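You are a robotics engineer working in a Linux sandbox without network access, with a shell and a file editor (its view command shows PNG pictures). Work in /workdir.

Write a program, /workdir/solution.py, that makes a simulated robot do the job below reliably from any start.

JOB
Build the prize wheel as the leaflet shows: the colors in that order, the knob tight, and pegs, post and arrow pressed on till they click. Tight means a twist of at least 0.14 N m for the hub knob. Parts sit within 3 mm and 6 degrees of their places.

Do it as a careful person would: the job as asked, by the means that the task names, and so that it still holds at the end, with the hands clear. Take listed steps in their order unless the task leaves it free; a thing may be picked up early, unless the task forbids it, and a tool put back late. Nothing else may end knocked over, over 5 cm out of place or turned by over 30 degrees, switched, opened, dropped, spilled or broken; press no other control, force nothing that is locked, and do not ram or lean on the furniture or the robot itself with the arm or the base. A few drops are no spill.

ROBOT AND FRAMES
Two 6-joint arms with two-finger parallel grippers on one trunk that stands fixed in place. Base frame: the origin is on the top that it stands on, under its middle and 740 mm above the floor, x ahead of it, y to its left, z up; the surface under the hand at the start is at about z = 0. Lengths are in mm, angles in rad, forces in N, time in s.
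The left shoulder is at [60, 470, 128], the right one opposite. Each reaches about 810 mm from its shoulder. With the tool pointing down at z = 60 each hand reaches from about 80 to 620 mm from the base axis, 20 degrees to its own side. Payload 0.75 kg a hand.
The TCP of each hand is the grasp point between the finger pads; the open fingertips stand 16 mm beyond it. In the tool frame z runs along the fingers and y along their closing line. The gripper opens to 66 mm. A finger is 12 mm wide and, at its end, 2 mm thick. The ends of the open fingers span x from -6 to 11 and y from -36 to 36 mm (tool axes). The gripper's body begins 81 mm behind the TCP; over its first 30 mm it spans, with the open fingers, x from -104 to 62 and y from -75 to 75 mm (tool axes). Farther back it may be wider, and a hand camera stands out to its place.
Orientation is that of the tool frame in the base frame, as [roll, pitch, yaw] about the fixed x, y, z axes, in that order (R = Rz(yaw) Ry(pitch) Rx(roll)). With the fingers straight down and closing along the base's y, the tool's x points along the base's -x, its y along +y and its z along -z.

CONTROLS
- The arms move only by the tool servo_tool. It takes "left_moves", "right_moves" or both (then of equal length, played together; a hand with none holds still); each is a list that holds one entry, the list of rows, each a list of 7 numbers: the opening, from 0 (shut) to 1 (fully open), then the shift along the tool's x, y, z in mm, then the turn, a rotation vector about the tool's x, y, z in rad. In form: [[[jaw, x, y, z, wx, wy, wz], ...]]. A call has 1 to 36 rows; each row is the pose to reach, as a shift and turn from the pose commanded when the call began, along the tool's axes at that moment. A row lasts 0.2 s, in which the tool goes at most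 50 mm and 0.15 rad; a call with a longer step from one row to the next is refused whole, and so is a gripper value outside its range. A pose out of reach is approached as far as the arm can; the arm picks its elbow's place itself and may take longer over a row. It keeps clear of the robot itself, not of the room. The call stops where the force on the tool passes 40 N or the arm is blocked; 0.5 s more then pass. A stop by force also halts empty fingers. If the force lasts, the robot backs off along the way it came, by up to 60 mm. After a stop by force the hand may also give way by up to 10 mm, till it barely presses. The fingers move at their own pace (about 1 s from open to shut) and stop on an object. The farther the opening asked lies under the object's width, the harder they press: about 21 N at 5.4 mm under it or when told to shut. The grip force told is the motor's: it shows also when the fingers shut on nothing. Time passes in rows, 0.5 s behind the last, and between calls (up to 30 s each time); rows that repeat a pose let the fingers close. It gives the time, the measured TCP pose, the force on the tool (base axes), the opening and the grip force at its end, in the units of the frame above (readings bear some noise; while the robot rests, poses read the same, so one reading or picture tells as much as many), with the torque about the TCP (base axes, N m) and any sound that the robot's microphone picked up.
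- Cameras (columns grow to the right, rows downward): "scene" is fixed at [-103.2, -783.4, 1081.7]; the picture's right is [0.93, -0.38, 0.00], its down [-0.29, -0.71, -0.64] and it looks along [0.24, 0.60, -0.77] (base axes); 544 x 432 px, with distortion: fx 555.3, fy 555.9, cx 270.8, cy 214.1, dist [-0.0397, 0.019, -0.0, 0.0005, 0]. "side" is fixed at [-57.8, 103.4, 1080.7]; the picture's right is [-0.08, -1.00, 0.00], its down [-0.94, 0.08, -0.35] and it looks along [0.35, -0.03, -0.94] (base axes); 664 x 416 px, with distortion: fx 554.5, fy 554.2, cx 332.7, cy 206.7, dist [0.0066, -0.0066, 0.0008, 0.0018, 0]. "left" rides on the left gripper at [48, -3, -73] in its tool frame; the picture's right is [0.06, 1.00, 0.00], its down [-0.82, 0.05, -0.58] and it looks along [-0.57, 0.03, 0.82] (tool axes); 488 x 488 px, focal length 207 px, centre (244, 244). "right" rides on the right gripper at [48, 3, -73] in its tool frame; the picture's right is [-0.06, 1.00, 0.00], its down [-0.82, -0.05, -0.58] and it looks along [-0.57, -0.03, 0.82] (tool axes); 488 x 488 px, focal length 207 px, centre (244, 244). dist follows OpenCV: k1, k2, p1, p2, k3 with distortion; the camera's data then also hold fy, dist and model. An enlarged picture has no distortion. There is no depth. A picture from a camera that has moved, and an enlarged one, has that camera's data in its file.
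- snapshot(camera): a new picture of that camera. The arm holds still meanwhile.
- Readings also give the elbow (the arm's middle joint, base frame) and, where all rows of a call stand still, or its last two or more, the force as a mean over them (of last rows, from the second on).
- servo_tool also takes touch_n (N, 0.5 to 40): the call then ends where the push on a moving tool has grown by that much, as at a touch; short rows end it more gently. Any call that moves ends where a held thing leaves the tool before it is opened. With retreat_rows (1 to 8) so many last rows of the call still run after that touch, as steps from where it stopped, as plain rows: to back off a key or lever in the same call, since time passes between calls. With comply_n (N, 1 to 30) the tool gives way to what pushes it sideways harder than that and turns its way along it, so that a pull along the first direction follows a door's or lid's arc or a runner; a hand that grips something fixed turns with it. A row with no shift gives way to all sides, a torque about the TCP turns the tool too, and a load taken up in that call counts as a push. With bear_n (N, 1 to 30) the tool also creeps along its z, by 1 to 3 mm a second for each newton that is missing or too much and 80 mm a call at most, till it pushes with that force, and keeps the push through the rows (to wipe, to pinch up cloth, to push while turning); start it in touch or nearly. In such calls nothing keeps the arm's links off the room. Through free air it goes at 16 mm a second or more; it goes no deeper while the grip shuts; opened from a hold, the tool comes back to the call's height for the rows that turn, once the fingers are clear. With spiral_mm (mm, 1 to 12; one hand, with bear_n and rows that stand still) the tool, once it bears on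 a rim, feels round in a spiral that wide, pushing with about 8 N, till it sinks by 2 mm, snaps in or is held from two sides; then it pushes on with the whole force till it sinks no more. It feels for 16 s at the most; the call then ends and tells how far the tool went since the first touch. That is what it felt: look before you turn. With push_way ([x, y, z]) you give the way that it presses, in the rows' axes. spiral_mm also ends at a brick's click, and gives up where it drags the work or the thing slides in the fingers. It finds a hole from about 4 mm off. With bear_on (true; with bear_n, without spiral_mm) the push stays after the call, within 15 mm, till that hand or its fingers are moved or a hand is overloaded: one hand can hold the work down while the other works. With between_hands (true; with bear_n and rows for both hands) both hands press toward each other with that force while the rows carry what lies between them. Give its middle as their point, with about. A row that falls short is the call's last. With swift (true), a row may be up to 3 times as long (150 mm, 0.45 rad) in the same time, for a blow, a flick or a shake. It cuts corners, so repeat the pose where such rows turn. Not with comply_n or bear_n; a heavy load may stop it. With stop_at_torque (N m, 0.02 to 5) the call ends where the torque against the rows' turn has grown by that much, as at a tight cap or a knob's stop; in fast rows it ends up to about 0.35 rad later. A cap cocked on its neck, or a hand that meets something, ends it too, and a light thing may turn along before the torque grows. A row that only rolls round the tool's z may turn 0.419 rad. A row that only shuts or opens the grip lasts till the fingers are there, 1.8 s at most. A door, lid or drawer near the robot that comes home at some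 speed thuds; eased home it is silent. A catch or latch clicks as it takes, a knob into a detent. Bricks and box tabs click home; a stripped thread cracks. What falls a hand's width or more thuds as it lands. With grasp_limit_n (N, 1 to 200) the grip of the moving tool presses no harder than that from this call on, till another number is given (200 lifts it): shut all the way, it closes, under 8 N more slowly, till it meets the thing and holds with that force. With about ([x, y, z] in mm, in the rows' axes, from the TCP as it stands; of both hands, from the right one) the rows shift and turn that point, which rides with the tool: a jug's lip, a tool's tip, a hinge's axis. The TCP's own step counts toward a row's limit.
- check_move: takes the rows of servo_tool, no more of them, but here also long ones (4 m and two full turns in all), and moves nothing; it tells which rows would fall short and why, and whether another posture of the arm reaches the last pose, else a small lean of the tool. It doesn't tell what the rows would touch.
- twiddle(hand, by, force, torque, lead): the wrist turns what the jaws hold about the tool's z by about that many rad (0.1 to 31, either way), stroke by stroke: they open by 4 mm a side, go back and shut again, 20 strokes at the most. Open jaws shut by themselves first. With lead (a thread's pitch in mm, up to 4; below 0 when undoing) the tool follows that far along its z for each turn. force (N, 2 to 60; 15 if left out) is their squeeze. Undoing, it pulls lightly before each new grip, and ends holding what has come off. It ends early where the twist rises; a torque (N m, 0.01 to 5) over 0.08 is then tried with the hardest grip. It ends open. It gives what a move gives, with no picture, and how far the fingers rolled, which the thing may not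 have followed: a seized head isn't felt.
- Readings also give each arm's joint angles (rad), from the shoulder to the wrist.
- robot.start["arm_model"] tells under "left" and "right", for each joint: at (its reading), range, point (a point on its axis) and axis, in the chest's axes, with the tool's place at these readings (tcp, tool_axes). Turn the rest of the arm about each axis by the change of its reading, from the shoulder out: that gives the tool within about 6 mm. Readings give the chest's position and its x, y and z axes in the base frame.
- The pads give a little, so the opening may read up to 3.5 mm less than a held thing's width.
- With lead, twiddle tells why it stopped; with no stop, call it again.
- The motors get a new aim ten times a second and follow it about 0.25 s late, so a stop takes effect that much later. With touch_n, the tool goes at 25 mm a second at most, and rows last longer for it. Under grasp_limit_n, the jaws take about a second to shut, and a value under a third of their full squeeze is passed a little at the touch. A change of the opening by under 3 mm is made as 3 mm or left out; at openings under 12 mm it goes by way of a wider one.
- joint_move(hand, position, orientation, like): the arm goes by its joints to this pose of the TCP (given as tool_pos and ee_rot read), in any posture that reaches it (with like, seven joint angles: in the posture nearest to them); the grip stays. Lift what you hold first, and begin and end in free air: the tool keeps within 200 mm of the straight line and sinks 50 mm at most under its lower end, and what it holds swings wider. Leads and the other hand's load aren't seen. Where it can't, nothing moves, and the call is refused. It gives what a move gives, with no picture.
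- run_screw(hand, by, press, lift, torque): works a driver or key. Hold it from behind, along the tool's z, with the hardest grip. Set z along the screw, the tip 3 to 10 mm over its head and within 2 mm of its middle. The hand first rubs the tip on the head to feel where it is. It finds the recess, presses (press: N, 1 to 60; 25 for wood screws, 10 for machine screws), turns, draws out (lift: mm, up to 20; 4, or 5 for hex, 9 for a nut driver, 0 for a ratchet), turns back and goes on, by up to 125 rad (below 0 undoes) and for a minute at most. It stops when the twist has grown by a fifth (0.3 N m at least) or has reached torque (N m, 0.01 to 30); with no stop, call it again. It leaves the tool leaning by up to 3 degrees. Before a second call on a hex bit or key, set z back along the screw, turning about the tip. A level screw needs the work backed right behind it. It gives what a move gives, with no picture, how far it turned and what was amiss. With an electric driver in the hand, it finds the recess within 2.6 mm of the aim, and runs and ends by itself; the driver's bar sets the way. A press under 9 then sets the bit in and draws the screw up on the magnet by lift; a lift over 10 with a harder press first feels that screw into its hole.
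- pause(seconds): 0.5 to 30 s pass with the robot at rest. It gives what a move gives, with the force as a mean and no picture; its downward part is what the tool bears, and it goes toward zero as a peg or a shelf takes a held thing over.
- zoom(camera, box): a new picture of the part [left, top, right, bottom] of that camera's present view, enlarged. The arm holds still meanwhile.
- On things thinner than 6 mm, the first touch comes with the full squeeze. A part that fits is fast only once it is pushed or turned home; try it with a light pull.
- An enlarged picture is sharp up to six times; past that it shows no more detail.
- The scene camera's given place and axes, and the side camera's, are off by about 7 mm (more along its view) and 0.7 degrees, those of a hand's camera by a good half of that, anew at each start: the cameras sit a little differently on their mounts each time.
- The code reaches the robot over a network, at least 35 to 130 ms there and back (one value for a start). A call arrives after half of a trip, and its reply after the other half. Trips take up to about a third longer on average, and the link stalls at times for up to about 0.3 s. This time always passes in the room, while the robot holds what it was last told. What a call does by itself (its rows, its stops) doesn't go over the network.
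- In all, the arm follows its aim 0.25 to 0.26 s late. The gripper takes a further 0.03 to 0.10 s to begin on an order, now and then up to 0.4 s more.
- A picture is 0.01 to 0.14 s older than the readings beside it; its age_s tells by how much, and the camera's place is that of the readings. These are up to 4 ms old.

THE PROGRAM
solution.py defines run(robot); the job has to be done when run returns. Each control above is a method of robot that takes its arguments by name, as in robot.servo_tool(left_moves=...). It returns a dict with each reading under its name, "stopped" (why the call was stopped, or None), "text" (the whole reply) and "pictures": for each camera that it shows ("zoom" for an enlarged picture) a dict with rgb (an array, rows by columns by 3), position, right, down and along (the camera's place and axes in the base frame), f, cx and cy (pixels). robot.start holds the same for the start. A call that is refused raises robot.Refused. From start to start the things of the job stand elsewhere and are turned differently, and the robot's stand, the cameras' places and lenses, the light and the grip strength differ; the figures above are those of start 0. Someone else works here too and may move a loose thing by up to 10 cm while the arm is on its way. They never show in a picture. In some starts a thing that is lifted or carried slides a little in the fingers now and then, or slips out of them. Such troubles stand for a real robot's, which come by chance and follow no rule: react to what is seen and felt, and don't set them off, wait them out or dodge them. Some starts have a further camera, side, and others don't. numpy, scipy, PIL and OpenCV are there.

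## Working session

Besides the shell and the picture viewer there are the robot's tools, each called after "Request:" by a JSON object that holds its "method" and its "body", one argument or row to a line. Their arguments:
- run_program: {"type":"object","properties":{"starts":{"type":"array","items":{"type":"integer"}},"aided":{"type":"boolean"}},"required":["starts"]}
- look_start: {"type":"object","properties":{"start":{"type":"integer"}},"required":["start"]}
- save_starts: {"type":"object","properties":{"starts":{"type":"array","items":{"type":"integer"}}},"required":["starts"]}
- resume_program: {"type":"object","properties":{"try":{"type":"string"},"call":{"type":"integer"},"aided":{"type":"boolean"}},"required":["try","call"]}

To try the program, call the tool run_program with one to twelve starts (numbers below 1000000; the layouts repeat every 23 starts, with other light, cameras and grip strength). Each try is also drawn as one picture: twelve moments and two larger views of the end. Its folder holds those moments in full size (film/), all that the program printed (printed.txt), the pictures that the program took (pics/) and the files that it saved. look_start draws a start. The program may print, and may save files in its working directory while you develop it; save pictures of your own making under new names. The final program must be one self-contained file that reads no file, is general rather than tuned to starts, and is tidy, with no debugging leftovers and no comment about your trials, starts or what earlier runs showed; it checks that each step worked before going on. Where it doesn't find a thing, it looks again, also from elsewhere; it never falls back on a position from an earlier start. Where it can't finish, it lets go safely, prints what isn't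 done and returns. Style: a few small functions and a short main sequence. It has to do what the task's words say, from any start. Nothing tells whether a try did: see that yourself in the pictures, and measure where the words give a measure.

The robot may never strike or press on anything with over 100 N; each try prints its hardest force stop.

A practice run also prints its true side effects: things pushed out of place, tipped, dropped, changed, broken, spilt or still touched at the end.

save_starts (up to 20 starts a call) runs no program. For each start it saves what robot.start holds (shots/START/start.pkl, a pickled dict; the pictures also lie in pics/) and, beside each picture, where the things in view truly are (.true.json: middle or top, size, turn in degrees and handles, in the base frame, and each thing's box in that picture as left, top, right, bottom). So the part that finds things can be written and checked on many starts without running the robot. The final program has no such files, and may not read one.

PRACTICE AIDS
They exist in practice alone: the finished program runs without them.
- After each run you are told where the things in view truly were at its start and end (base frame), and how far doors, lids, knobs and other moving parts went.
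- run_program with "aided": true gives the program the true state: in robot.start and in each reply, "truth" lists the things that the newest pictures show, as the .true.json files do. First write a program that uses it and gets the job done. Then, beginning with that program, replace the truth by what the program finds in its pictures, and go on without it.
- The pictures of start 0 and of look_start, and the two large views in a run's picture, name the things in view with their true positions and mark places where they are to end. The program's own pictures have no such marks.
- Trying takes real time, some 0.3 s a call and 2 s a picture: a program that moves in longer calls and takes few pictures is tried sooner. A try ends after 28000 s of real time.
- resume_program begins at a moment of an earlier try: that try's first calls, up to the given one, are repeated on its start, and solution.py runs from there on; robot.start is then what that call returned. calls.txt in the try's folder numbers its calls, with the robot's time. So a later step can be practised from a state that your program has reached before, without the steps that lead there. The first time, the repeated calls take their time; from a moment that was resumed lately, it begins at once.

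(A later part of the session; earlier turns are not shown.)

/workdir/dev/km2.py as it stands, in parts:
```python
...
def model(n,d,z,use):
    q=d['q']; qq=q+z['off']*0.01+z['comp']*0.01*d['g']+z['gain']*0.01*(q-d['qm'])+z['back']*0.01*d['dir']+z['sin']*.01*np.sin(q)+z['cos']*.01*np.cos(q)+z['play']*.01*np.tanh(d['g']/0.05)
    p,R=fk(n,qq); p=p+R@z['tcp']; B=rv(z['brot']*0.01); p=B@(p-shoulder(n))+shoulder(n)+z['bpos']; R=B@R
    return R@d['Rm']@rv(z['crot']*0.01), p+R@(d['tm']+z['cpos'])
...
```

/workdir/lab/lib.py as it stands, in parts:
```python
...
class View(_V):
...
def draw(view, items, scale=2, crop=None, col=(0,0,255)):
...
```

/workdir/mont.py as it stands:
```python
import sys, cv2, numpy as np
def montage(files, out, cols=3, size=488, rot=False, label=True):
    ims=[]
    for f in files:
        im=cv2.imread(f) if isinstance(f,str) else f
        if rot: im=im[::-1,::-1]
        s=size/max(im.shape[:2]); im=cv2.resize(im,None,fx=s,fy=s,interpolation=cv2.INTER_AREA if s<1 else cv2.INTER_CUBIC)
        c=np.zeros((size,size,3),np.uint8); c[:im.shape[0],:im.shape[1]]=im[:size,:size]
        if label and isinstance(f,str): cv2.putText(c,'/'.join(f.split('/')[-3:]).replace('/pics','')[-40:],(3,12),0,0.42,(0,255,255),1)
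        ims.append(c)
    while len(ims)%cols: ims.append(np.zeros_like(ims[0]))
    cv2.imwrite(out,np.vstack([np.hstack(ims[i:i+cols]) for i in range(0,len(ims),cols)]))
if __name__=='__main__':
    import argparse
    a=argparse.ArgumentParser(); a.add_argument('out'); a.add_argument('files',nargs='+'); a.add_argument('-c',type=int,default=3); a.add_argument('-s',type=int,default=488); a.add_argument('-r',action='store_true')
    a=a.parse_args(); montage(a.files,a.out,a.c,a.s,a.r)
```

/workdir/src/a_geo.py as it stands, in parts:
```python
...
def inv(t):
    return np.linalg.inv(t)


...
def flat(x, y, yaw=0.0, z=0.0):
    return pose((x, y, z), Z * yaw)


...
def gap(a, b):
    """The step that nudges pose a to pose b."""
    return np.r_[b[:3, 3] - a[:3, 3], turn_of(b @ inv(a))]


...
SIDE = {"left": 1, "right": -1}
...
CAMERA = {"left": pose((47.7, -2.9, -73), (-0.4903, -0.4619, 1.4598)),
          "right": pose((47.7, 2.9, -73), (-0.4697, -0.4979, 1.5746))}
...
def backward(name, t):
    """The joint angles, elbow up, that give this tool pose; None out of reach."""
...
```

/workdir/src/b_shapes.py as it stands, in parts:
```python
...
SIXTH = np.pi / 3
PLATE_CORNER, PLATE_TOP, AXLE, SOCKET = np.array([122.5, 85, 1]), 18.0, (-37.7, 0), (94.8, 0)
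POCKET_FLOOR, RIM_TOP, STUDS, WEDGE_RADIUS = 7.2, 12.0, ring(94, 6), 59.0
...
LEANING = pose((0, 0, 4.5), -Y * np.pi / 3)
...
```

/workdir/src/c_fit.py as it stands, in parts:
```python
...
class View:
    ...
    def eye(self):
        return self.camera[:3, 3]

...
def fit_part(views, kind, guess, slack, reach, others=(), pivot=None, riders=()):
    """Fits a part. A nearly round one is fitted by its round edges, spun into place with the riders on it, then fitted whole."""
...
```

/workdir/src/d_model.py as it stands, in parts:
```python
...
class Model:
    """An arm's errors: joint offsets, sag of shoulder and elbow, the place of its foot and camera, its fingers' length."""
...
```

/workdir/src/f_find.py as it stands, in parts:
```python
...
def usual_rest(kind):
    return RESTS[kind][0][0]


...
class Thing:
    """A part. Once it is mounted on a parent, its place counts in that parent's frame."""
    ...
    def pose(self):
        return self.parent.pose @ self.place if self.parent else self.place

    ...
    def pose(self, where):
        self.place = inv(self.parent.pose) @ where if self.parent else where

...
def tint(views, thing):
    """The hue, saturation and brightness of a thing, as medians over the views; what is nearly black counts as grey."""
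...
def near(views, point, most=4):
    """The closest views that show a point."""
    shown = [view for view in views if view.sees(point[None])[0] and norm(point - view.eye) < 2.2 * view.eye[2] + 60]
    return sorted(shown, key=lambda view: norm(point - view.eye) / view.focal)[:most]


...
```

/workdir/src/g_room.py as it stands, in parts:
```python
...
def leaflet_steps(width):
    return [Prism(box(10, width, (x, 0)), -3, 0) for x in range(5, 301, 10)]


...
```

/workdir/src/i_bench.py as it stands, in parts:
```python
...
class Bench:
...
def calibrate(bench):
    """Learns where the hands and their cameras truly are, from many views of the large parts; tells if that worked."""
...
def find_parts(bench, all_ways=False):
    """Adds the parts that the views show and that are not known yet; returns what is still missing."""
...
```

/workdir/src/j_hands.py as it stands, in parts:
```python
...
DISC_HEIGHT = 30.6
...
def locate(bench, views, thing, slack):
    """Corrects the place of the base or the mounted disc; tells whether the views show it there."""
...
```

```bash
cd /workdir && cat src/i_bench.py src/c_fit.py src/d_model.py
```

```text
# ---------------------------------------------------------------- the two arms and what they know of the table

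class Bench:
    def __init__(self, robot):
        self.arms = [Arm(robot, name) for name in SIDE]
        self.things, self.views, self.colours, self.home = [], [], None, None
        self.leaflet = leaflet_steps(700), flat(500, 0) @ LEANING

    def all(self, kind):
        return [thing for thing in self.things if thing.kind == kind]

    @property
    def hub(self):
        return apply(self.all("base")[0].pose, (*AXLE, 0))

    @property
    def slid(self):
        """How far the wheel is from where it stood when its knob was tightened."""
        return np.zeros(3) if self.home is None else (self.hub - self.home) * (1, 1, 0)

    def to_plate(self, thing):
        """The level step from a thing to the nearest point of the base's plate."""
        plate = self.all("base")[0].pose
        return (apply(plate, np.clip(apply(inv(plate), thing.middle), -PLATE_CORNER, PLATE_CORNER)) - thing.middle) * (1, 1, 0)

    def solids(self, *without):
        without += tuple(arm.held for arm in self.arms)
        return FIXTURES + [thing.solid for thing in self.things if thing not in without]

    def nearest(self, point):
        """The arms, the nearer to a point first."""
        return sorted(self.arms, key=lambda arm: norm(point - shoulder(arm.name)))

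    def room(self, *without):
        return Room(self.solids(*without) + [self.leaflet])

    def room_with_wheel(self, *without):
        """The room as it is once the wheel is built."""
        return Room(self.solids(*without) + [self.leaflet, (WHEEL, self.all("base")[0].pose)])

    def way(self, arm, tool):
        """The path that brings a hand up, and over to the safe height above a pose; None where there is none."""
        up, end = column(arm, arm.model.tool(arm.goal)), column(arm, tool)[-1]
        over = None if up[-1] is None or end is None else self.room().route(arm, up[-1], end)
        return over and up + over

    def move(self, arm, tool):
        path = self.way(arm, tool)
        if not path:
            raise Trouble(f"no free way for the {arm.name} arm")
        arm.play(path)

    def park(self, arm):
        rest = flat(290, 430 * SIDE[arm.name], 0, 240) @ DOWN
        if norm(gap(arm.tool, rest)[:3]) > 40:
            self.move(arm, rest)

    def travel(self, arm, tool):
        for other in self.arms:
            if other is not arm:
                self.park(other)
        self.move(arm, tool)

    def view(self, arm, target, distance=330, yaw=0.0, tilt=0.0, roll=0.0, size=0):
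        """A picture of a point from above, or from as near to that as the arm can get; None where it can't."""
        target, room, best = np.array(target, float), self.room(), (np.inf, None)
        heading = np.arctan2(*(target - shoulder(arm.name))[1::-1])
        for extra, lean in itertools.product((0, 30, 60), np.arange(-0.8, 0.7, 0.2)):
            tool = pose(turn=Z * (heading + yaw)) @ DOWN @ pose(turn=Y * (tilt + lean)) @ pose(turn=X * roll)
            tool[:3, 3] = target - tool[:3, :3] @ (CAMERA[arm.name][:3, 3] + (distance + extra) * np.array([-0.13, 0, 0.99]))
            if apply(tool, np.r_[BODY, [TIPS]])[:, 2].min() > SAFE_HEIGHT:
                cost = room.cost(arm, arm.model.joints(tool), OPEN) + 2.5 * abs(lean) + extra / 40
                best = min(best, (cost, tool), key=cheapest)
        if best[1] is not None and self.way(arm, best[1]):
            arm.jaw = OPEN
            self.travel(arm, best[1])
            return arm.look(target, size)


# ---------------------------------------------------------------- getting to know the table

SURVEY = [(330, 420), (540, 400), (520, 130), (310, 150), (340, 20), (90, 60), (110, 280)]
SECOND_SURVEY = [(230, 520), (430, 520), (600, 270), (420, 270), (480, 20), (200, 20), (210, 240), (20, 200), (30, 330)]
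ANGLES = [(0, 0, 0.35), (1.2, 0, 0), (2.3, 0.3, -0.3), (0.3, -0.4, -0.35), (-1.2, 0, 0), (-2.3, 0.3, 0.3)]
PARTS = {"base": 1, "disc": 1, "wedge": 6, "arrow": 1, "knob": 1, "bearing": 1, "peg": 6, "post": 1}
ROUGH = (10, 10, 10, 0.05, 0.05, 0.05)


def survey(bench, spots, distance=330, yaw=0.0):
    views = [bench.view(arm, (x, y * SIDE[arm.name], 0), distance, yaw * SIDE[arm.name]) for arm in bench.arms for x, y in spots]
    return [view for view in views if view]


def rough_fit(view):
    """The base as one view shows it, fitted from many guesses since the camera's pose is only roughly known."""
    guesses = [guess for guess in likely_places([view], "base", [], TABLE, 3, 5.0) if looks_right([view], Thing("base", guess))]
    best = max((settle([view], "base", guess, [], ROUGH, 20) for guess in guesses), key=Fit.merit, default=None)
    for _ in range(3 if best and best.count > 40 else 0):
        shifts = [np.r_[(best.pose[:3, 3] - view.eye) * 0.06, 0, 0, 0], *np.eye(6)[3:] * 0.07]
        guesses = [nudge(best.pose, shift * sign) for shift in shifts for sign in (1, -1)] + [best.pose @ flat(0, 0, np.pi)]
        best = max([best] + [fit([view], SHAPES["base"], guess, ROUGH, 12) for guess in guesses], key=Fit.merit)
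    return best


def rough_base(views):
    """The views that agree on the base before the arms are calibrated, each with its fit."""
    for view in views:
        view.base = view.base or rough_fit(view)
    found = [(view, view.base) for view in views if view.base and view.base.count > 60 and view.base.share > 0.72]

    def agreeing(result):
        return [(view, other) for view, other in found if (abs(gap(result.pose, other.pose)) < (60, 60, 50, 0.2, 0.2, 0.3)).all()]
    return max((agreeing(result) for _, result in found), key=lambda group: sum(result.count for _, result in group), default=[])


def refine(bench, sightings, things):
    """Adjusts the arms' models, the views and the things' places to sightings; returns the share of them that agree."""
    models = {arm.name: arm.model for arm in bench.arms}
    places = adjust(models, sightings, [thing.pose for thing in things])
    for thing, where in zip(things, places):
        thing.pose = where
    for view in bench.views:
        view.place(models[view.arm])
    dbg('refine', ' '.join('%s%d:%.0f' % (s.arm[0], s.key, norm(s.miss(models[s.arm], places[s.key]))) for s in sightings))  #D
    return np.mean([norm(s.miss(models[s.arm], places[s.key])) < 6 for s in sightings])


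def calibrate(bench):
    """Learns where the hands and their cameras truly are, from many views of the large parts; tells if that worked."""
    found = rough_base(bench.views)
    if not found:
        return False
    base = Thing("base", max(found, key=lambda pair: pair[1].count)[1].pose, usual_rest("base"))
    bench.views += filter(None, [bench.view(arm, base.pose[:3, 3] * (1, 1, 0), 240, *angles) for arm in bench.arms for angles in ANGLES])
    found = rough_base(bench.views)
    if min(sum(view.arm == name for view, _ in found) for name in SIDE) < 3:
        return False
    refine(bench, [Sighting(view, 0, result) for view, result in found], [base])
    things = [base]
    for slack, reach, more in ((6, 9, ()), (3, 5, ("disc", "wedge")), (1.5, 2, ())):
        for kind in more:
            things += search(bench.views, kind, FIXTURES + [thing.solid for thing in things], PARTS[kind], least=0.5)
        sightings = []
        for view, (key, thing) in itertools.product(bench.views, enumerate(things)):
            if norm(thing.middle - view.eye) < 480:
                result = fit_part([view], thing.kind, thing.pose, slack * np.array([1, 1, 1, 0.0033, 0.0033, 0.005]), reach)
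                if result.count > (15 if thing.kind == "wedge" else 60) and result.share > 0.65:
                    sightings.append(Sighting(view, key, result))
        agreed = refine(bench, sightings, things) if sightings else 0
    bench.things = [base]
    return agreed > 0.75


def touch_table(bench, arm, tool):
    """Touches down lightly from a pose; returns the height at which the fingertips seem to be then."""
    arm.jaw = 20
    bench.travel(arm, tool)
    come_down(arm, tool)
    for depth in (6, 5, 4):
        arm.dip(depth)
        if apply(arm.model.tool(arm.goal), TIPS)[2] < apply(arm.tool, TIPS)[2] - 4:
            break
    height = apply(arm.tool, finger_points(arm.width))[:, 2].min()
    dbg('touch', arm.name, tool[:2, 3], height, depth, arm.reply[arm.name + '_force'])  #D
    arm.dip(-10)
    return height


def touch_off(bench, arm):
    """Learns the length of a hand's fingers at a free spot of the table; where something else is met, at another."""
    room, tried = bench.room(), []
    spots, _ = room.free_spots(40)
    for spot in spots[np.argsort(norm(spots - (330, 130 * SIDE[arm.name])))]:
        tool = flat(*spot, np.arctan2(*(spot - shoulder(arm.name)[:2])[::-1]), 8) @ DOWN @ pose(-TIPS)
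        if len(tried) < 3 and all(norm(spot - other) > 130 for other in tried) and room.approach_cost(arm, tool, 20, 20) < 3:
            tried.append(spot)
            longer = arm.model.longer + touch_table(bench, arm, tool)
            if -3 < longer < 4.5:
                arm.model.longer = longer
                return


def find_parts(bench, all_ways=False):
    """Adds the parts that the views show and that are not known yet; returns what is still missing."""
    if not bench.colours:
        leaflet, bench.colours = find_leaflet(bench.views)
        if leaflet:
            bench.leaflet = leaflet_steps(424), leaflet.pose
    board = SHAPES["leaflet"], bench.leaflet[1]
    for kind, count in PARTS.items():
        for way in range(len(RESTS[kind]) if all_ways else 1):
            if len(bench.all(kind)) < count:
                for thing in search(bench.views, kind, bench.solids() + [board], count + 4, way=way):
                    sure = thing.share > 0.86 and len(near(bench.views, thing.middle)) > 1
                    if len(bench.all(kind)) < count and (sure or verify(bench, thing)):
                        bench.things.append(thing)
    name_colours(bench.all("wedge"))
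    return [kind for kind, count in PARTS.items() if len(bench.all(kind)) < count] + ["leaflet"] * (not bench.colours)


def get_to_know(bench):
    for yaw in (0, 0.6, -0.6):
        bench.things, bench.views = [], survey(bench, SURVEY, 330, yaw)
        if calibrate(bench):
            break
    else:
        raise Trouble("the base was not found")
    missing = find_parts(bench)
    for yaw in (0.8, -0.8):
        if missing:
            dbg('missing', missing)  #D
            bench.views += survey(bench, SECOND_SURVEY, 260, yaw)
            missing = find_parts(bench, yaw < 0)
    if "disc" in missing:
        raise Trouble("the disc was not found")
    for arm in bench.arms[::-1]:
        touch_off(bench, arm)
    dbg(' '.join('%s(%d,%d)%.2f' % (t, *t.middle[:2], t.share) for t in bench.things), missing)  #D


# ---------------------------------------------------------------- pictures, and fitting shapes to their edges

class View:
    """A hand camera's picture, with the camera's pose and the mask of the hand's own fingers."""

    def __init__(self, picture, arm):
        self.rgb = picture["rgb"]
        self.smooth = cv2.GaussianBlur(np.sqrt(self.rgb.astype(np.float32) + 8) * 20, (0, 0), 0.7)
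        self.focal, self.centre = picture["f"], np.array([picture["cx"], picture["cy"]])
        self.arm, self.width, self.q = arm.name, arm.width, arm.q
        self.free, self.base = np.ones(self.rgb.shape[:2], np.uint8), None
        self.place(arm.model)

    @property
    def eye(self):
        return self.camera[:3, 3]

    def pixel(self, points):
        local = apply(inv(self.camera), points)
        return local[..., :2] / np.maximum(local[..., 2:], 1e-3) * self.focal + self.centre

    def on_level(self, pixels, height):
        """The points at this height that the pixels show."""
        rays = np.insert((np.asarray(pixels, float) - self.centre) / self.focal, 2, 1, -1) @ self.camera[:3, :3].T
        return self.eye + rays * ((height - self.eye[2]) / np.minimum(rays[..., 2:], -1e-3))

    def sees(self, points):
        return self.sample(self.free, self.pixel(points)[None], cv2.BORDER_CONSTANT)[0] > 0

    def sample(self, image, pixels, border=cv2.BORDER_REPLICATE):
        grid = np.clip(pixels - 0.5, -1e4, 1e4).astype(np.float32)
        return cv2.remap(image, grid[..., 0], grid[..., 1], cv2.INTER_LINEAR, borderMode=border)

    def cover(self, mask, points, margin):
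        """Takes a convex thing out of a mask, with a margin in pixels."""
        points = points[apply(inv(self.camera), points)[:, 2] > 2]
        if len(points) > 2:
            hull = cv2.convexHull(np.clip(self.pixel(points), -2e4, 2e4).astype(np.int32))
            cv2.fillConvexPoly(mask, hull, 0)
            cv2.polylines(mask, [hull], True, 0, 2 * margin)

    def place(self, model, margin=2):
        """Sets the camera's pose by an arm's model and masks the fingers."""
        tool = model.tool(self.q)
        self.camera = tool @ model.mount
        self.free[:] = 1
        for piece in finger_pieces(self.width):
            self.cover(self.free, apply(tool, piece), int(margin * self.focal / 207 + 0.5))

    def colours(self, points):
        """The colours at those of the points that are in view."""
        return self.sample(self.rgb, self.pixel(points)[None])[0][self.sees(points)]

    def contrast(self, points):
        """How well the outline of a convex thing stands out, from 0 to 1."""
        hull = cv2.convexHull(self.pixel(points).astype(np.float32))[:, 0]
        hull = np.r_[hull, hull[:1]]
        run = np.r_[0, np.cumsum(norm(np.diff(hull, axis=0)))]
        pixels = np.stack([np.interp(np.arange(120)[None] * run[-1] / 120, run, axis) for axis in hull.T], -1)
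        across = (np.roll(pixels, 1, 1) - np.roll(pixels, -1, 1))[..., ::-1] * [1, -1]
        across *= 1.5 / (norm(across)[..., None] + 1e-9)
        slopes = norm(self.sample(self.smooth, pixels + across) - self.sample(self.smooth, pixels - across))
        return (slopes / (slopes + 12)).mean()

    def edges_near(self, pixels, normals, reach):
        """The offsets along the normals, and the strengths, of the three strongest edges within reach."""
        steps = np.arange(-reach - 1.5, reach + 1.6, 0.5)
        line = pixels[:, None] + normals[:, None] * steps[:, None]
        along = normals[:, None, ::-1] * [1, -1]
        profile = sum(self.sample(self.smooth, line + along * k) for k in (-2.4, -1.2, 0, 1.2, 2.4)) / 5
        slope = norm(profile[:, 2:] - profile[:, :-2])
        peaks = np.where((slope[:, 1:-1] >= slope[:, :-2]) & (slope[:, 1:-1] > slope[:, 2:]), slope[:, 1:-1], 0)
        best, rows = np.argsort(-peaks, 1)[:, :3], np.arange(len(pixels))[:, None]
        before, top, after = (slope[rows, best + k] for k in range(3))
        return steps[best + 2] + 0.25 * (before - after) / np.minimum(before - 2 * top + after, -1e-6), peaks[rows, best]


def visible_edges(view, shape, where, others=()):
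    """Points on the edges of a shape that the view shows, and their directions, in the shape's frame."""
    eye = apply(inv(where), view.eye)
    step = max(0.7, 5 * norm(eye) / view.focal)
    points, ways = (np.concatenate(a) for a in zip(*(prism.edges(eye, step) for prism in shape)))
    seen = view.sees(apply(where, points))
    for solid, place in [(shape, where), *others]:
        back = inv(place)
        for prism in solid:
            if prism.hides and seen.any():
                seen[seen] = ~prism.blocks(apply(back, view.eye), apply(back @ where, points[seen]))
    return points[seen], ways[seen]


class Fit:
    """A fitted pose, the information on it, and the number and share of edge points that support it."""

    def __init__(self, where, info, count, total):
        self.pose, self.info, self.count, self.total, self.share = where, info, count, total, count / max(total, 1)

    def merit(self):
        return self.count - 2 * (self.total - self.count)

    def tempered(self, expected, prior, worth):
        """The pose, counted as worth so many edge points, weighed against an expected one; None if the two clash."""
        info, step = self.info * worth / max(self.count, 1), gap(expected, self.pose)
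        kept = np.linalg.solve(info + prior, info @ step)
        return nudge(expected, kept) if kept @ prior @ step < 20 else None


def belief(guess, slack, pivot):
    """The information on a guessed pose that may be off by slack: standard deviations of a nudge, or of a step in a pivot's frame."""
    lever = np.eye(6)
    if pivot is not None:
        lever[:3, 3:] = np.cross(np.eye(3), pivot[:3, 3] - guess[:3, 3]).T
        lever = np.kron(np.eye(2), pivot[:3, :3].T) @ lever
    return lever.T @ np.diag(1 / np.square(slack)) @ lever


def fit(views, shape, guess, slack, reach, others=(), pivot=None):
    """Moves a shape from its guessed pose till its edges lie on the views' edges, which are sought within reach (mm)."""
    where, prior = guess, belief(guess, slack, pivot)
    info, count, total = np.zeros((6, 6)), 0, 0
    for shrink in (1, 0.6, 0.35, 0.2, 0.1, 0):
        found = []
        for view in views:
            points, ways = visible_edges(view, shape, where, others)
            if len(points):
                scale = view.focal / np.median(norm(apply(where, points) - view.eye))
                width = max(2.0, max(shrink * reach, 0.7) * scale)
                pixels = view.pixel(apply(where, points))
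                normals = (view.pixel(apply(where, points + ways * 0.1)) - pixels)[:, ::-1] * [1, -1]
                normals /= norm(normals)[:, None] + 1e-9
                found.append((view, points, pixels, normals, width, *view.edges_near(pixels, normals, width)))
        for _ in range(4):
            info, pull, count, total = np.zeros((6, 6)), np.zeros(6), 0, 0
            for view, points, pixels, normals, width, offsets, strengths in found:
                world = apply(where, points)
                local = apply(inv(view.camera), world)
                misses = offsets - ((view.pixel(world) - pixels) * normals).sum(1)[:, None]
                weights = np.clip(strengths / 6 - 0.3, 0, 1) * np.sqrt(strengths / (strengths[:, :1] + 1e-6))
                weights = weights / (1 + (misses / max(0.7, width / 3)) ** 2) ** 2
                pick = np.arange(len(points)), weights.argmax(1)
                slope = np.c_[normals, -(normals * local[:, :2]).sum(1) / local[:, 2]] * view.focal / local[:, 2:]
                slope = slope @ view.camera[:3, :3].T
                jacobian = np.c_[slope, np.cross(world - where[:3, 3], slope)]
                weight = weights[pick] / max(0.7, width / 3) ** 2
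                info += jacobian.T @ (jacobian * weight[:, None])
                pull += jacobian.T @ (weight * misses[pick])
                count += ((abs(misses) < 0.6 * width) & (strengths > 3)).any(1).sum()
                total += len(points)
            where = nudge(where, np.linalg.solve(info + prior, pull + prior @ gap(where, guess)))
    return Fit(where, info, count, total)


def best_spin(views, solids, others, period):
    """The turn of the first solid about its z, with the other solids riding on it, that lays their edges best on the views'."""
    angles, hub = np.arange(-period / 2, period / 2, 0.004), solids[0][1]
    turns, scores = np.array([hub @ flat(0, 0, angle) @ inv(hub) for angle in angles]), np.zeros(len(angles))
    for view, solid in itertools.product(views, solids):
        points, ways = visible_edges(view, *solid, [other for other in solids + others if other is not solid])
        if len(points):
            pixels, ahead = (view.pixel(np.array([apply(where, p) for where in turns @ solid[1]])) for p in (points, points + ways))
            across = (ahead - pixels)[..., ::-1] * [1, -1]
            across *= np.maximum(0.4, 1 / (norm(across)[..., None] + 1e-9))
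            slopes = norm(view.sample(view.smooth, pixels + across) - view.sample(view.smooth, pixels - across))
            scores += (slopes / (slopes + 12)).sum(1)
    return turns[ndimage.gaussian_filter1d(scores, 1).argmax()]


def fit_part(views, kind, guess, slack, reach, others=(), pivot=None, riders=()):
    """Fits a part. A nearly round one is fitted by its round edges, spun into place with the riders on it, then fitted whole."""
    def carried(where):
        return [(solid, where @ place) for solid, place in riders]

    shape = SHAPES[kind]
    if kind in ROUND_PARTS:
        outline, period = ROUND_PARTS[kind]
        guess, reach = fit(views, outline, guess, slack, reach, [*others, *carried(guess)], pivot).pose, 1.2
        guess = best_spin(views, [(shape, guess), *carried(guess)], list(others), period) @ guess
    return fit(views, shape, guess, slack, reach, [*others, *carried(guess)], pivot)


# ---------------------------------------------------------------- where an arm truly is

class Model:
    """An arm's errors: joint offsets, sag of shoulder and elbow, the place of its foot and camera, its fingers' length."""

    SPREAD = np.repeat([0.035, 0.012, 4.0, 0.008, 4.0, 0.009], [6, 2, 3, 3, 3, 3])

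    def __init__(self, name):
        self.name, self.errors, self.longer = name, np.zeros(len(self.SPREAD)), 0.0

    @property
    def mount(self):
        return pose(-Z * self.longer) @ nudge(CAMERA[self.name], self.errors[14:])

    @property
    def limits(self):
        """The lowest and highest joint readings that keep the joints off their stops."""
        return LIMITS + [0.05 - np.minimum(self.errors[:6], 0), -0.05 - np.maximum(self.errors[:6], 0)]

    def tool(self, q):
        q = q + self.errors[:6] + np.r_[0, self.errors[6:8] * (q[1:3] - (0.4, 1.0)), 0, 0, 0]
        return self.foot() @ forward(self.name, q) @ pose(Z * self.longer)

    def foot(self):
        return pose(shoulder(self.name) + self.errors[8:11], self.errors[11:14]) @ pose(-shoulder(self.name))

    def joints(self, tool):
        """The joint readings at which the tool truly has this pose; None out of reach."""
        q = backward(self.name, inv(self.foot()) @ tool @ pose(-Z * self.longer))
        if q is not None:
            q = q - self.errors[:6]
            q[1:3] = (q[1:3] + self.errors[6:8] * (0.4, 1.0)) / (1 + self.errors[6:8])
        return q


class Sighting:
    """Where a thing that lies still was seen, in the frame of the camera that saw it."""

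    def __init__(self, view, key, found):
        self.arm, self.q, self.key, self.seen = view.arm, view.q, key, inv(view.camera) @ found.pose
        axes = np.kron(np.eye(2), found.pose[:3, :3])
        spread = axes.T @ inv(found.info + np.diag([1e-3] * 3 + [10.0] * 3)) @ axes
        self.weight = np.linalg.cholesky(inv(spread + np.diag([0.25] * 3 + [0.0012] * 3) ** 2)).T

    def miss(self, model, where):
        off = inv(model.tool(self.q) @ model.mount @ self.seen) @ where
        return self.weight @ np.r_[off[:3, 3], cv2.Rodrigues(off[:3, :3])[0][:, 0]]


def adjust(models, sightings, places):
    """Fits the arms' errors and the flat places of the things to the sightings; returns the new places."""
    size, first = len(Model.SPREAD), len(models) * len(Model.SPREAD)
    x = np.concatenate([model.errors / Model.SPREAD for model in models.values()] +
                       [[*place[:2, 3], yaw_of(place)] for place in places])
    prior = np.diag(np.where(np.arange(len(x)) < first, 1.0, 1e-9))

    def miss(sighting, values):
        models[sighting.arm].errors = values[:size] * Model.SPREAD
        return sighting.miss(models[sighting.arm], flat(*values[size:]))

    for scale in (30, 20, 12, 8, 5, 4, 3, 3):
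        info, pull = prior.copy(), -prior @ x * (np.arange(len(x)) < first)
        for sighting in sightings:
            own = np.r_[size * list(models).index(sighting.arm) + np.arange(size), first + 3 * sighting.key + np.arange(3)]
            now = miss(sighting, x[own])
            slopes = np.array([miss(sighting, x[own] + step) - now for step in np.eye(size + 3) * 1e-4]) * 1e4
            weight = 1 / (1 + (norm(now) / scale) ** 2)
            info[np.ix_(own, own)] += weight * slopes @ slopes.T
            pull[own] -= weight * slopes @ now
        x += np.linalg.solve(info, pull)
    for model, errors in zip(models.values(), x[:first].reshape(-1, size)):
        model.errors = errors * Model.SPREAD
    dbg('sigma', np.sqrt(np.diag(inv(info)))[:first].reshape(2, -1)[:, 14:17] * 4)  #D
    return [flat(*place) for place in x[first:].reshape(-1, 3)]
```

```bash
cd /workdir && ls runs/056_start129/pics | grep png | tr '\n' ' ' | cut -c1-6000; echo; cat runs/056_start129/pics/1336_*.json; echo; sed -n 1325,1360p runs/056_start129/calls.txt | cut -c1-220
```

```text
000_left.png 000_right.png 000_scene.png 000_side.png 006_left.png 009_left.png 011_left.png 014_left.png 016_left.png 019_left.png 021_left.png 025_right.png 028_right.png 030_right.png 033_right.png 035_right.png 038_right.png 040_right.png 044_left.png 047_left.png 049_left.png 052_left.png 055_left.png 057_left.png 063_right.png 065_right.png 068_right.png 070_right.png 073_right.png 075_right.png 078_zoom.png 082_zoom.png 086_zoom.png 090_zoom.png 1001_zoom.png 1003_zoom.png 1005_zoom.png 1009_zoom.png 1011_zoom.png 1018_zoom.png 1020_zoom.png 1022_zoom.png 1025_zoom.png 1027_zoom.png 1029_zoom.png 1031_zoom.png 1033_zoom.png 1036_zoom.png 1043_zoom.png 1045_zoom.png 1046_zoom.png 1048_zoom.png 1049_zoom.png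 1074_zoom.png 1082_zoom.png 1084_zoom.png 1086_zoom.png 1088_zoom.png 108_zoom.png 1090_zoom.png 1092_zoom.png 1095_zoom.png 1097_zoom.png 1104_zoom.png 1106_zoom.png 1109_zoom.png 1112_zoom.png 1114_zoom.png 1116_zoom.png 1119_zoom.png 111_zoom.png 1121_zoom.png 1123_zoom.png 1130_zoom.png 1132_zoom.png 1134_zoom.png 1137_zoom.png 1139_zoom.png 1141_zoom.png 1145_zoom.png 1147_zoom.png 1149_zoom.png 1152_zoom.png 1166_zoom.png 1168_zoom.png 1169_zoom.png 1171_zoom.png 1172_zoom.png 1180_zoom.png 1188_zoom.png 1190_zoom.png 1192_zoom.png 1194_zoom.png 1196_zoom.png 1198_zoom.png 119_zoom.png 1201_zoom.png 1203_zoom.png 1206_zoom.png 1213_zoom.png 1215_zoom.png 1216_zoom.png 1218_zoom.png 1219_zoom.png 121_zoom.png 1226_zoom.png 1228_zoom.png 122_zoom.png 1230_zoom.png 1232_zoom.png 1234_zoom.png 1236_zoom.png 1238_zoom.png 1240_zoom.png 1243_zoom.png 1249_zoom.png 124_zoom.png 1251_zoom.png 1252_zoom.png 1254_zoom.png 1255_zoom.png 125_zoom.png 1266_zoom.png 1274_zoom.png 1276_zoom.png 1278_zoom.png 1281_zoom.png 1283_zoom.png 1285_zoom.png 1288_zoom.png 1290_zoom.png 1297_zoom.png 1299_zoom.png 1301_zoom.png 1304_zoom.png 1306_zoom.png 1308_zoom.png 1310_zoom.png 1312_zoom.png 1315_zoom.png 1322_zoom.png 1324_zoom.png 1325_zoom.png 1327_zoom.png 1328_zoom.png 1336_zoom.png 1345_zoom.png 1347_zoom.png 1349_zoom.png 1351_zoom.png 1353_zoom.png 1355_zoom.png 1358_zoom.png 136_zoom.png 138_zoom.png 141_zoom.png 148_zoom.png 150_zoom.png 151_zoom.png 153_zoom.png 154_zoom.png 173_zoom.png 179_zoom.png 182_zoom.png 190_zoom.png 192_zoom.png 198_zoom.png 202_zoom.png 208_zoom.png 210_zoom.png 211_zoom.png 213_zoom.png 214_zoom.png 223_zoom.png 224_zoom.png 226_zoom.png 227_zoom.png 235_zoom.png 239_zoom.png 378_zoom.png 382_zoom.png 385_zoom.png 392_zoom.png 395_zoom.png 396_zoom.png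 398_zoom.png 399_zoom.png 407_zoom.png 409_zoom.png 412_zoom.png 418_zoom.png 421_zoom.png 422_zoom.png 424_zoom.png 425_zoom.png 441_zoom.png 466_zoom.png 469_zoom.png 477_zoom.png 479_zoom.png 486_zoom.png 489_zoom.png 496_zoom.png 499_zoom.png 500_zoom.png 502_zoom.png 503_zoom.png 511_zoom.png 567_zoom.png 570_zoom.png 577_zoom.png 580_zoom.png 587_zoom.png 590_zoom.png 597_zoom.png 599_zoom.png 600_zoom.png 602_zoom.png 603_zoom.png 623_zoom.png 625_zoom.png 628_zoom.png 635_zoom.png 639_zoom.png 640_zoom.png 642_zoom.png 643_zoom.png 652_zoom.png 655_zoom.png 658_zoom.png 664_zoom.png 666_zoom.png 667_zoom.png 669_zoom.png 670_zoom.png 680_zoom.png 683_zoom.png 685_zoom.png 687_zoom.png 689_zoom.png 691_zoom.png 693_zoom.png 697_zoom.png 699_zoom.png 701_zoom.png 703_zoom.png 706_zoom.png 708_zoom.png 711_zoom.png 721_zoom.png 723_zoom.png 724_zoom.png 726_zoom.png 727_zoom.png 735_zoom.png 744_zoom.png 746_zoom.png 748_zoom.png 750_zoom.png 752_zoom.png 754_zoom.png 757_zoom.png 759_zoom.png 767_zoom.png 769_zoom.png 771_zoom.png 774_zoom.png 776_zoom.png 778_zoom.png 781_zoom.png 784_zoom.png 786_zoom.png 793_zoom.png 795_zoom.png 797_zoom.png 800_zoom.png 802_zoom.png 804_zoom.png 807_zoom.png 809_zoom.png 812_zoom.png 818_zoom.png 820_zoom.png 821_zoom.png 823_zoom.png 824_zoom.png 832_zoom.png 840_zoom.png 842_zoom.png 844_zoom.png 846_zoom.png 848_zoom.png 850_zoom.png 854_zoom.png 856_zoom.png 863_zoom.png 865_zoom.png 867_zoom.png 870_zoom.png 872_zoom.png 874_zoom.png 877_zoom.png 880_zoom.png 882_zoom.png 889_zoom.png 891_zoom.png 893_zoom.png 896_zoom.png 898_zoom.png 900_zoom.png 904_zoom.png 906_zoom.png 908_zoom.png 915_zoom.png 917_zoom.png 919_zoom.png 922_zoom.png 924_zoom.png 926_zoom.png 930_zoom.png 933_left.png 935_left.png 937_left.png 939_left.png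 941_zoom.png 949_zoom.png 951_zoom.png 953_zoom.png 955_zoom.png 957_zoom.png 959_zoom.png 962_zoom.png 964_zoom.png 966_zoom.png 969_zoom.png 972_zoom.png 975_zoom.png 978_zoom.png 980_zoom.png 982_zoom.png 984_zoom.png 987_zoom.png 995_zoom.png 997_zoom.png 999_zoom.png 

{"position": [315.2, 161.9, 214.6], "right": [-0.3805, 0.923, -0.056], "down": [0.9248, 0.3794, -0.0287], "along": [-0.0053, -0.0627, -0.998], "f": 528.9, "cx": 245.3, "cy": 275.9, "age_s": 0.087}
```

```bash
cd /workdir && sed -n 1,219p src/e_arm.py | sed -n 1,110p; wc -l runs/056_start129/calls.txt; tail -5 runs/056_start129/calls.txt | cut -c1-300; head -5 runs/056_start129/calls.txt | cut -c1-300
```

```text
# ---------------------------------------------------------------- moving one arm

OPEN = 66.0
STIFFNESS = np.array([43, 265, 300, 70, 70, 10.4]) * 1000


def between(a, b, share):
    return nudge(a, gap(a, b) * share)


def eased(count):
    """Shares of a way, for so many rows, that start and end gently."""
    t = np.arange(1, count + 1) / count
    return (t + t * t * (3 - 2 * t)) / 2


def jacobian(name, q):
    return np.array([gap(forward(name, q), forward(name, q + step)) for step in np.eye(6) * 1e-4]).T * 1e4


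def joint_line(name, start, end, pace):
    """Joint angles from one posture to another, by about so many mm a row."""
    length = max(norm(gap(forward(name, start), forward(name, end))[:3]), abs(end - start).max() * 350)
    return [start + (end - start) * share for share in eased(int(length / pace) + 2)]


def lag(name, q):
    """How far each joint sags beyond its command, and how far friction keeps it behind."""
    tool, heading = forward(name, q), pose(turn=Z * q[0])
    elbow = apply(pose(turn=Y * q[1]), UPPER)[0]
    load = (0.75 * elbow + heading[:3, 0] @ (1.25 * (tool[:3, 3] - shoulder(name)) + (72 - 1.25 * HAND) * tool[:3, 2])) / 100
    wrist = np.cross(Z, tool[:3, 2]) @ (heading @ pose(turn=Y * (q[1] + q[2] - np.pi / 2)) @ pose(turn=X * q[3]))[:3, :2]
    return np.r_[0, 2.1 + 2.9 * load, 6, 6.2 * wrist, 0] / 1000, np.array([2.7, 9.4 + 1.4 * load, 7, 3, 3, 4]) / 1000


class Arm:
    """An arm, led by its joint angles so that their sag and friction can be made up for."""

    def __init__(self, robot, name):
        self.robot, self.name, self.model = robot, name, Model(name)
        self.jaw, self.clicked = OPEN, False
        self.held = self.hold = self.grasp = self.carried = None
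        self.note(robot.start)
        self.aim = forward(name, self.q)
        self.relax()

    def call(self, control, **arguments):
        try:
            return getattr(self.robot, control)(**arguments)
        except self.robot.Refused as refusal:
            raise Trouble(f"{control} was refused for the {self.name} arm: {refusal}") from None

    def note(self, reply):
        turn = Rotation.from_euler("xyz", reply[self.name + "_ee_rot"]).as_rotvec()
        self.q = backward(self.name, pose(reply[self.name + "_tool_pos"], turn))
        self.width, self.reply = reply[self.name + "_gripper_width"], reply
        self.clicked |= any(sound in str(reply.get("heard")) for sound in ("snap", "click"))
        return reply

    @property
    def tool(self):
        return self.model.tool(self.q)

    @property
    def load(self):
        """Points on the held thing, in the tool frame."""
        return np.concatenate([apply(self.carried, prism.points) for prism in self.held.shape]) if self.held else np.zeros((0, 3))

    def command(self, push=0.0):
        """The pose to command so that the joints come to their goal and the tool pushes down with so many N."""
        sag, band = lag(self.name, self.goal)
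        give = -push * jacobian(self.name, self.goal)[2] / STIFFNESS if push else 0
        return forward(self.name, self.goal - sag + self.lean * band + self.trim + give)

    def relax(self):
        """Commands the pose that just holds the arm where it is."""
        self.goal, self.lean, self.trim = self.q, np.zeros(6), np.zeros(6)
        aim, like = self.command(), [float(angle) for angle in self.reply[self.name + "_joint angles"]]
        angles = Rotation.from_matrix(aim[:3, :3]).as_euler("xyz")
        try:
            self.note(self.call("joint_move", hand=self.name, position=aim[:3, 3].tolist(), orientation=angles.tolist(), like=like))
            self.aim = aim
        except Trouble as trouble:
            print(trouble)

    def moves(self, steps):
        return {self.name + "_moves": [[[self.jaw / OPEN, *step[:3, 3].tolist(), *turn_of(step).tolist()] for step in steps]]}

    def is_allowed(self, tool, opening):
        """Whether the robot lets the hand come to a pose, opened so far; near the arm's own foot it may not."""
        inward = (shoulder(self.name) - tool[:3, 3]) * (1, 1, 0)
        if norm(inward) > 260:
            return True
        if abs(opening - self.jaw) > 6:
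            self.grip(opening)
        q = self.model.joints(pose(inward / norm(inward) * 5 - Z * 5) @ tool)
        steps = [inv(self.aim) @ forward(self.name, q) for q in np.linspace(self.goal, q, 17)[1:]]
        return "16" not in self.call("check_move", **self.moves(steps))["text"].partition("fall short")[2].partition("(")[0]

    def follow(self, aims):
        """Plays commanded poses as rows."""
        rows, start = [], self.aim
        for aim in aims:
            step = gap(self.aim, aim)
            rolls = norm(step[:3]) < 1e-6 and norm(np.cross(step[3:], aim[:3, 2])) < 1e-6
            count = int(max(norm(step[:3]) / 48, norm(step[3:]) / (0.41 if rolls else 0.14))) + 1
            rows += [between(self.aim, aim, (k + 1) / count) for k in range(count)]
            self.aim = aim
1295 runs/056_start129/calls.txt
1291 2743.4 s zoom
1292 2753.3 s servo_tool
1293 2754.6 s servo_tool
1294 2754.7 s zoom
1295 2758.3 s servo_tool
1 0.8 s joint_move
2 1.6 s joint_move
3 5.3 s servo_tool
4 9.1 s servo_tool
5 9.1 s snapshot
```

```bash
cd /workdir/lab && cat > r129.py <<'E'
from lib import *
import json, types
from PIL import Image
D='/workdir/runs/056_start129/pics/'
arms={n:types.SimpleNamespace(name=n,model=Model(n),width=66,held=None,q=None) for n in SIDE}
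def load(stem,n,width=66):
    p=json.load(open(D+stem+'.json')); p['rgb']=np.array(Image.open(D+stem+'.png').convert('RGB'))
    axes=np.array([p["right"],p["down"],p["along"]]).T; cam=pose(p["position"],Rotation.from_matrix(axes).as_rotvec())
    a=arms[n]; a.q=backward(n,cam@inv(CAMERA[n])); a.width=width
    return View(p,a)
def start():
    b=Bench.__new__(Bench); b.arms=list(arms.values()); b.things,b.colours,b.home=[],None,None; b.leaflet=leaflet_steps(700),flat(500,0)@LEANING
    stems=sorted(f.split('/')[-1][:-4] for f in glob.glob(D+'0[0-7]?_*.png') if 'zoom' not in f and '/000' not in f)
    b.views=[load(s,s.split('_')[1]) for s in stems]
    b.view=lambda *a,**k:None
    print(calibrate(b)); print(find_parts(b)); del b.view
    for t in b.things: print(t,t.middle,t.hue,t.share)
    return b
if __name__=='__main__':
    b=start()
    pickle.dump(([(t.kind,t.pose,t.hue,t.colour) for t in b.things],b.colours,{n:a.model.errors for n,a in arms.items()}),open('/workdir/tmp/r129.pkl','wb'))
E
time python3 r129.py
```

```text
    sigma [[0.309 0.533 0.612]
 [0.324 0.509 0.528]]
    refine l0:7 l0:2 l0:2 l0:3 r0:2 r0:3 r0:3 r0:2 r0:7 l0:3 l0:1 l0:3 l0:2 l0:1 l0:2 r0:4 r0:3 r0:2 r0:3 r0:1 r0:9
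    sigma [[0.301 0.528 0.572]
 [0.3   0.491 0.481]]
    refine l0:1 l0:2 l0:3 l0:3 r0:2 r0:2 r0:4 r0:2 l0:3 l0:1 l0:3 l0:2 l0:1 l0:2 r0:2 r0:2 r0:3 r0:3 r0:1 r0:2
    sigma [[0.186 0.484 0.322]
 [0.28  0.465 0.322]]
    refine l1:5 l1:3 l6:1 l0:2 l1:3 l6:1 l0:3 l2:1 l5:1 l6:1 l0:3 l5:1 l0:2 l1:5 r2:1 r3:1 r6:1 r7:1 r7:1 r0:2 r6:1 r7:2 r0:2 r2:3 r6:2 r7:1 r0:4 r6:1 r0:2 r2:1 r5:2 r2:1 r3:1 r4:1 r5:1 l0:3 l5:2 l6:2 l7:2 l0:3 l1:21 l6:1 l0:3 l1:1 l0:4 l2:1 l6:1 l0:3 l2:1 l3:1 l5:0 l6:1 l0:3 l1:1 l2:1 l6:1 r0:3 r1:8 r0:3 r1:3 r0:5 r6:1 r0:4 r0:4 r1:3 r6:1 r0:2 r5:0 r6:3 r7:2
    sigma [[0.182 0.482 0.316]
 [0.272 0.461 0.311]]
    refine l1:4 l1:3 l6:1 l0:2 l1:2 l6:1 l0:2 l2:1 l5:1 l6:1 l0:3 l5:1 l0:2 l1:4 r2:1 r3:1 r6:1 r7:1 r7:1 r0:2 r6:1 r7:1 r0:2 r2:2 r6:1 r7:1 r0:3 r6:1 r0:2 r2:1 r5:1 r2:1 r3:1 r4:0 r5:1 l0:3 l5:2 l6:2 l7:2 l0:3 l1:21 l6:1 l0:2 l1:1 l0:4 l2:1 l6:1 l0:2 l2:1 l3:1 l5:0 l6:0 l0:3 l1:1 l2:0 l6:1 r0:3 r1:7 r0:3 r1:3 r0:5 r6:1 r0:4 r0:4 r1:3 r6:1 r0:2 r5:0 r6:3 r7:2
True
['wedge', 'peg', 'post']
base [318.015  57.504  37.9  ] None 1.0
disc [404.229 370.196  15.549] 49.41168 0.8854901960784314
purple wedge [ 225.233 -175.659    7.042] 269.3023 0.9836065573770492
orange wedge [ 127.527 -336.887    7.195] 22.953014 0.9690721649484536
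blue wedge [ 388.709 -127.681    7.21 ] 220.78818 0.9655172413793104
green wedge [ 257.384 -305.351    7.325] 100.000015 0.9607843137254902
red wedge [ 100.453 -160.621    7.008] 6.511627 0.9565217391304348
arrow [144.181 144.831   6.494] 341.89655 0.9383886255924171
knob [ 40.746 338.754   9.859] 29.999886 0.9636363636363636
bearing [452.606 211.28    6.398] 39.47365 0.9243697478991597
peg [ 369.612 -335.535    7.153] 35.229343 0.8994082840236687
peg [144.151 243.212   6.852] 35.333317 0.8938053097345132
real	2m23.314s
user	2m15.677s
sys	0m2.557s
```

```bash
cd /workdir/lab && cat > r129b.py <<'E'
from r129 import *
things,colours,errors=pickle.load(open('/workdir/tmp/r129.pkl','rb'))
for n in arms: arms[n].model.errors=errors[n]
stems=sorted(f.split('/')[-1][:-4] for f in glob.glob(D+'0[0-7]?_*.png') if 'zoom' not in f and '/000' not in f)
views=[load(s,s.split('_')[1]) for s in stems]
for kind,p,hue,colour in things:
    if kind=='wedge':
        t=Thing(kind,p); close=near(views,t.middle)
        print(colour,'stored',hue,'after fit',np.round(tint(close,t),2),[np.round(tint([v],t)[0]) for v in close])
        if colour=='green':
            ims=[draw(v,[(t.shape,t.pose)],4,40) for v in close]
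b=Bench.__new__(Bench); b.arms=list(arms.values()); b.home=None
b.things=[Thing(k,p,usual_rest(k)) for k,p,_,_ in things[:2]]
base,disc=b.things; disc.parent=base; disc.place=flat(*AXLE,0,DISC_HEIGHT)
V=[load('%d_zoom'%c,'left') for c in range(1345,1356,2)]
print(locate(b,V,disc,3),locate(b,V,base,3),locate(b,V,disc,1))
for k in range(6):
    t=Thing('wedge',flat(0,0,SIXTH/2+k*SIXTH)@pose((WEDGE_RADIUS,0,POCKET_FLOOR))); t.parent=disc
    r=fit_part(V,'wedge',t.pose,(2,2,1.5,.05,.05,.05),4,[disc.solid])
    print(k,np.round(tint(V,t),2),round(r.share,2),gap(np.eye(4),inv(t.pose)@r.pose))
cv2.imwrite('/workdir/tmp/a.png',np.concatenate([cv2.resize(i,(400,400)) for i in ims],1))
E
time python3 r129b.py
```

```text
purple stored 269.3023 after fit [268.82   0.44   0.56] [np.float32(268.0), np.float32(268.0), np.float32(268.0), np.float32(274.0)]
orange stored 22.953014 after fit [22.89  0.78  0.77] [np.float32(19.0), np.float32(25.0), np.float32(24.0), np.float32(23.0)]
blue stored 220.78818 after fit [220.59   0.69   0.58] [np.float32(223.0), np.float32(220.0), np.float32(220.0), np.float32(220.0)]
green stored 100.000015 after fit [99.27  0.4   0.53] [np.float32(133.0), np.float32(126.0), np.float32(121.0), np.float32(88.0)]
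red stored 6.511627 after fit [7.05 0.71 0.73] [np.float32(4.0), np.float32(4.0), np.float32(7.0), np.float32(8.0)]
    locate disc 3051 0.69 [-0.053 -0.249  0.486 -0.004 -0.002 -0.12 ]
    locate base 555 0.85 [ 0.237  0.053 -0.367 -0.003  0.003 -0.002]
    locate disc 3059 0.69 [-0.309 -0.037  0.487 -0.004 -0.001  0.002]
True True True
0 [49.62  0.71  0.86] 0.93 [ 0.397 -0.155 -1.448  0.006  0.018  0.004]
1 [265.38   0.5    0.61] 0.86 [ 0.15  -0.214 -0.313 -0.009  0.024 -0.005]
2 [25.24  0.77  0.84] 0.9 [-0.15  -0.498 -1.048 -0.001  0.015  0.003]
3 [136.1    0.59   0.54] 0.89 [ 1.071  0.137 -0.633 -0.006  0.014 -0.006]
4 [4.51 0.7  0.75] 0.91 [ 0.46   0.421 -0.436 -0.01   0.009 -0.006]
5 [221.94   0.54   0.68] 0.83 [ 0.866  0.236 -0.393 -0.007  0.014  0.006]
real	0m30.942s
user	0m26.279s
sys	0m1.998s
```

View /workdir/tmp/a.png

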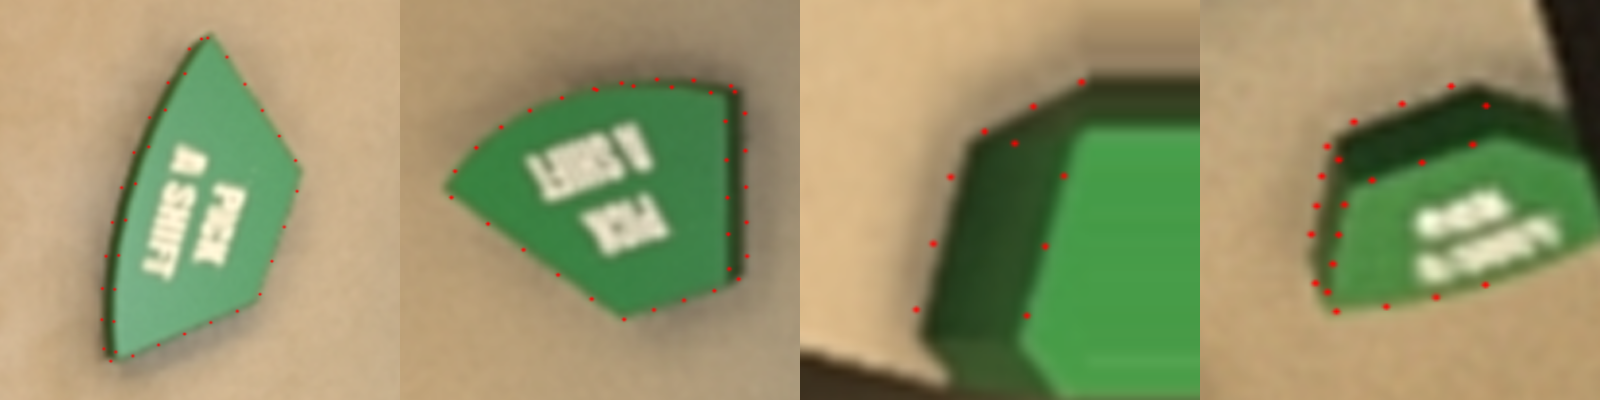

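```bash
cd /workdir && ls -d runs/*/ | while read d; do [ -f $d/log.pks ] && ls $d/ck_*.pkl >/dev/null 2>&1 && echo -n "$(basename $d) "; done; echo; nproc; cat tmp/sub.py 2>/dev/null || cat sub.py; grep -n "tint(\|\.hue" src/*.py
```

```text
014_start0 014_start5 018_start0 020_start0 023_start0 026_start0 027_start0 028_start0 029_start0 029_start5 030_start1 030_start3 032_start1 033_start1 035_start1 036_start2 036_start4 036_start6 036_start7 037_start0 037_start7 037_start8 037_start9 038_start24 038_start26 038_start28 038_start33 041_start25 041_start27 041_start29 041_start34 042_start30 042_start31 042_start32 042_start46 042_start49 042_start51 042_start56 042_start57 043_start69 043_start70 043_start71 043_start72 043_start73 043_start74 043_start75 043_start76 043_start78 043_start79 046_start17 046_start18 046_start19 046_start20 046_start22 046_start35 046_start36 046_start37 046_start38 046_start39 046_start44 047_start22 048_start19 051_start19 052_start100 052_start101 052_start102 052_start103 052_start104 052_start105 052_start106 052_start17 052_start19 052_start20 052_start22 053_start101 053_start102 053_start104 053_start107 053_start108 053_start109 053_start110 053_start111 053_start19 053_start20 053_start22 
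2
def sub(path, old, new):
    s=open(path).read(); assert s.count(old)==1,(path,old,s.count(old)); open(path,'w').write(s.replace(old,new))
def cut(path, start, end, new):
    s=open(path).read(); a=s.index(start); b=s.index(end,a+1) if end else len(s); open(path,'w').write(s[:a]+new+s[b:])
src/f_find.py:35:        self.parent = self.colour = self.hue = self.seat = None
src/f_find.py:82:def tint(views, thing):
src/f_find.py:93:    hue, saturation, value = tint(views, thing)
src/f_find.py:95:        thing.hue = hue
src/f_find.py:96:    return {"wedge": same_hue(hue, thing.hue) and saturation > (0.5 if hue_gap(hue, 35) < 25 else 0.2),
src/f_find.py:103:    misses = [[hue_gap(wedge.hue, hue) ** 2 for hue in HUES.values()] for wedge in wedges]
src/j_hands.py:140:            if thing.kind != "wedge" or same_hue(found.hue, thing.hue):
src/j_hands.py:169:        return sum(min(hue_gap(hue, wedge.hue) + 40 * (saturation < 0.3), 40) for wedge in wedges for hue, saturation, _ in [tint(views, wedge)])
```

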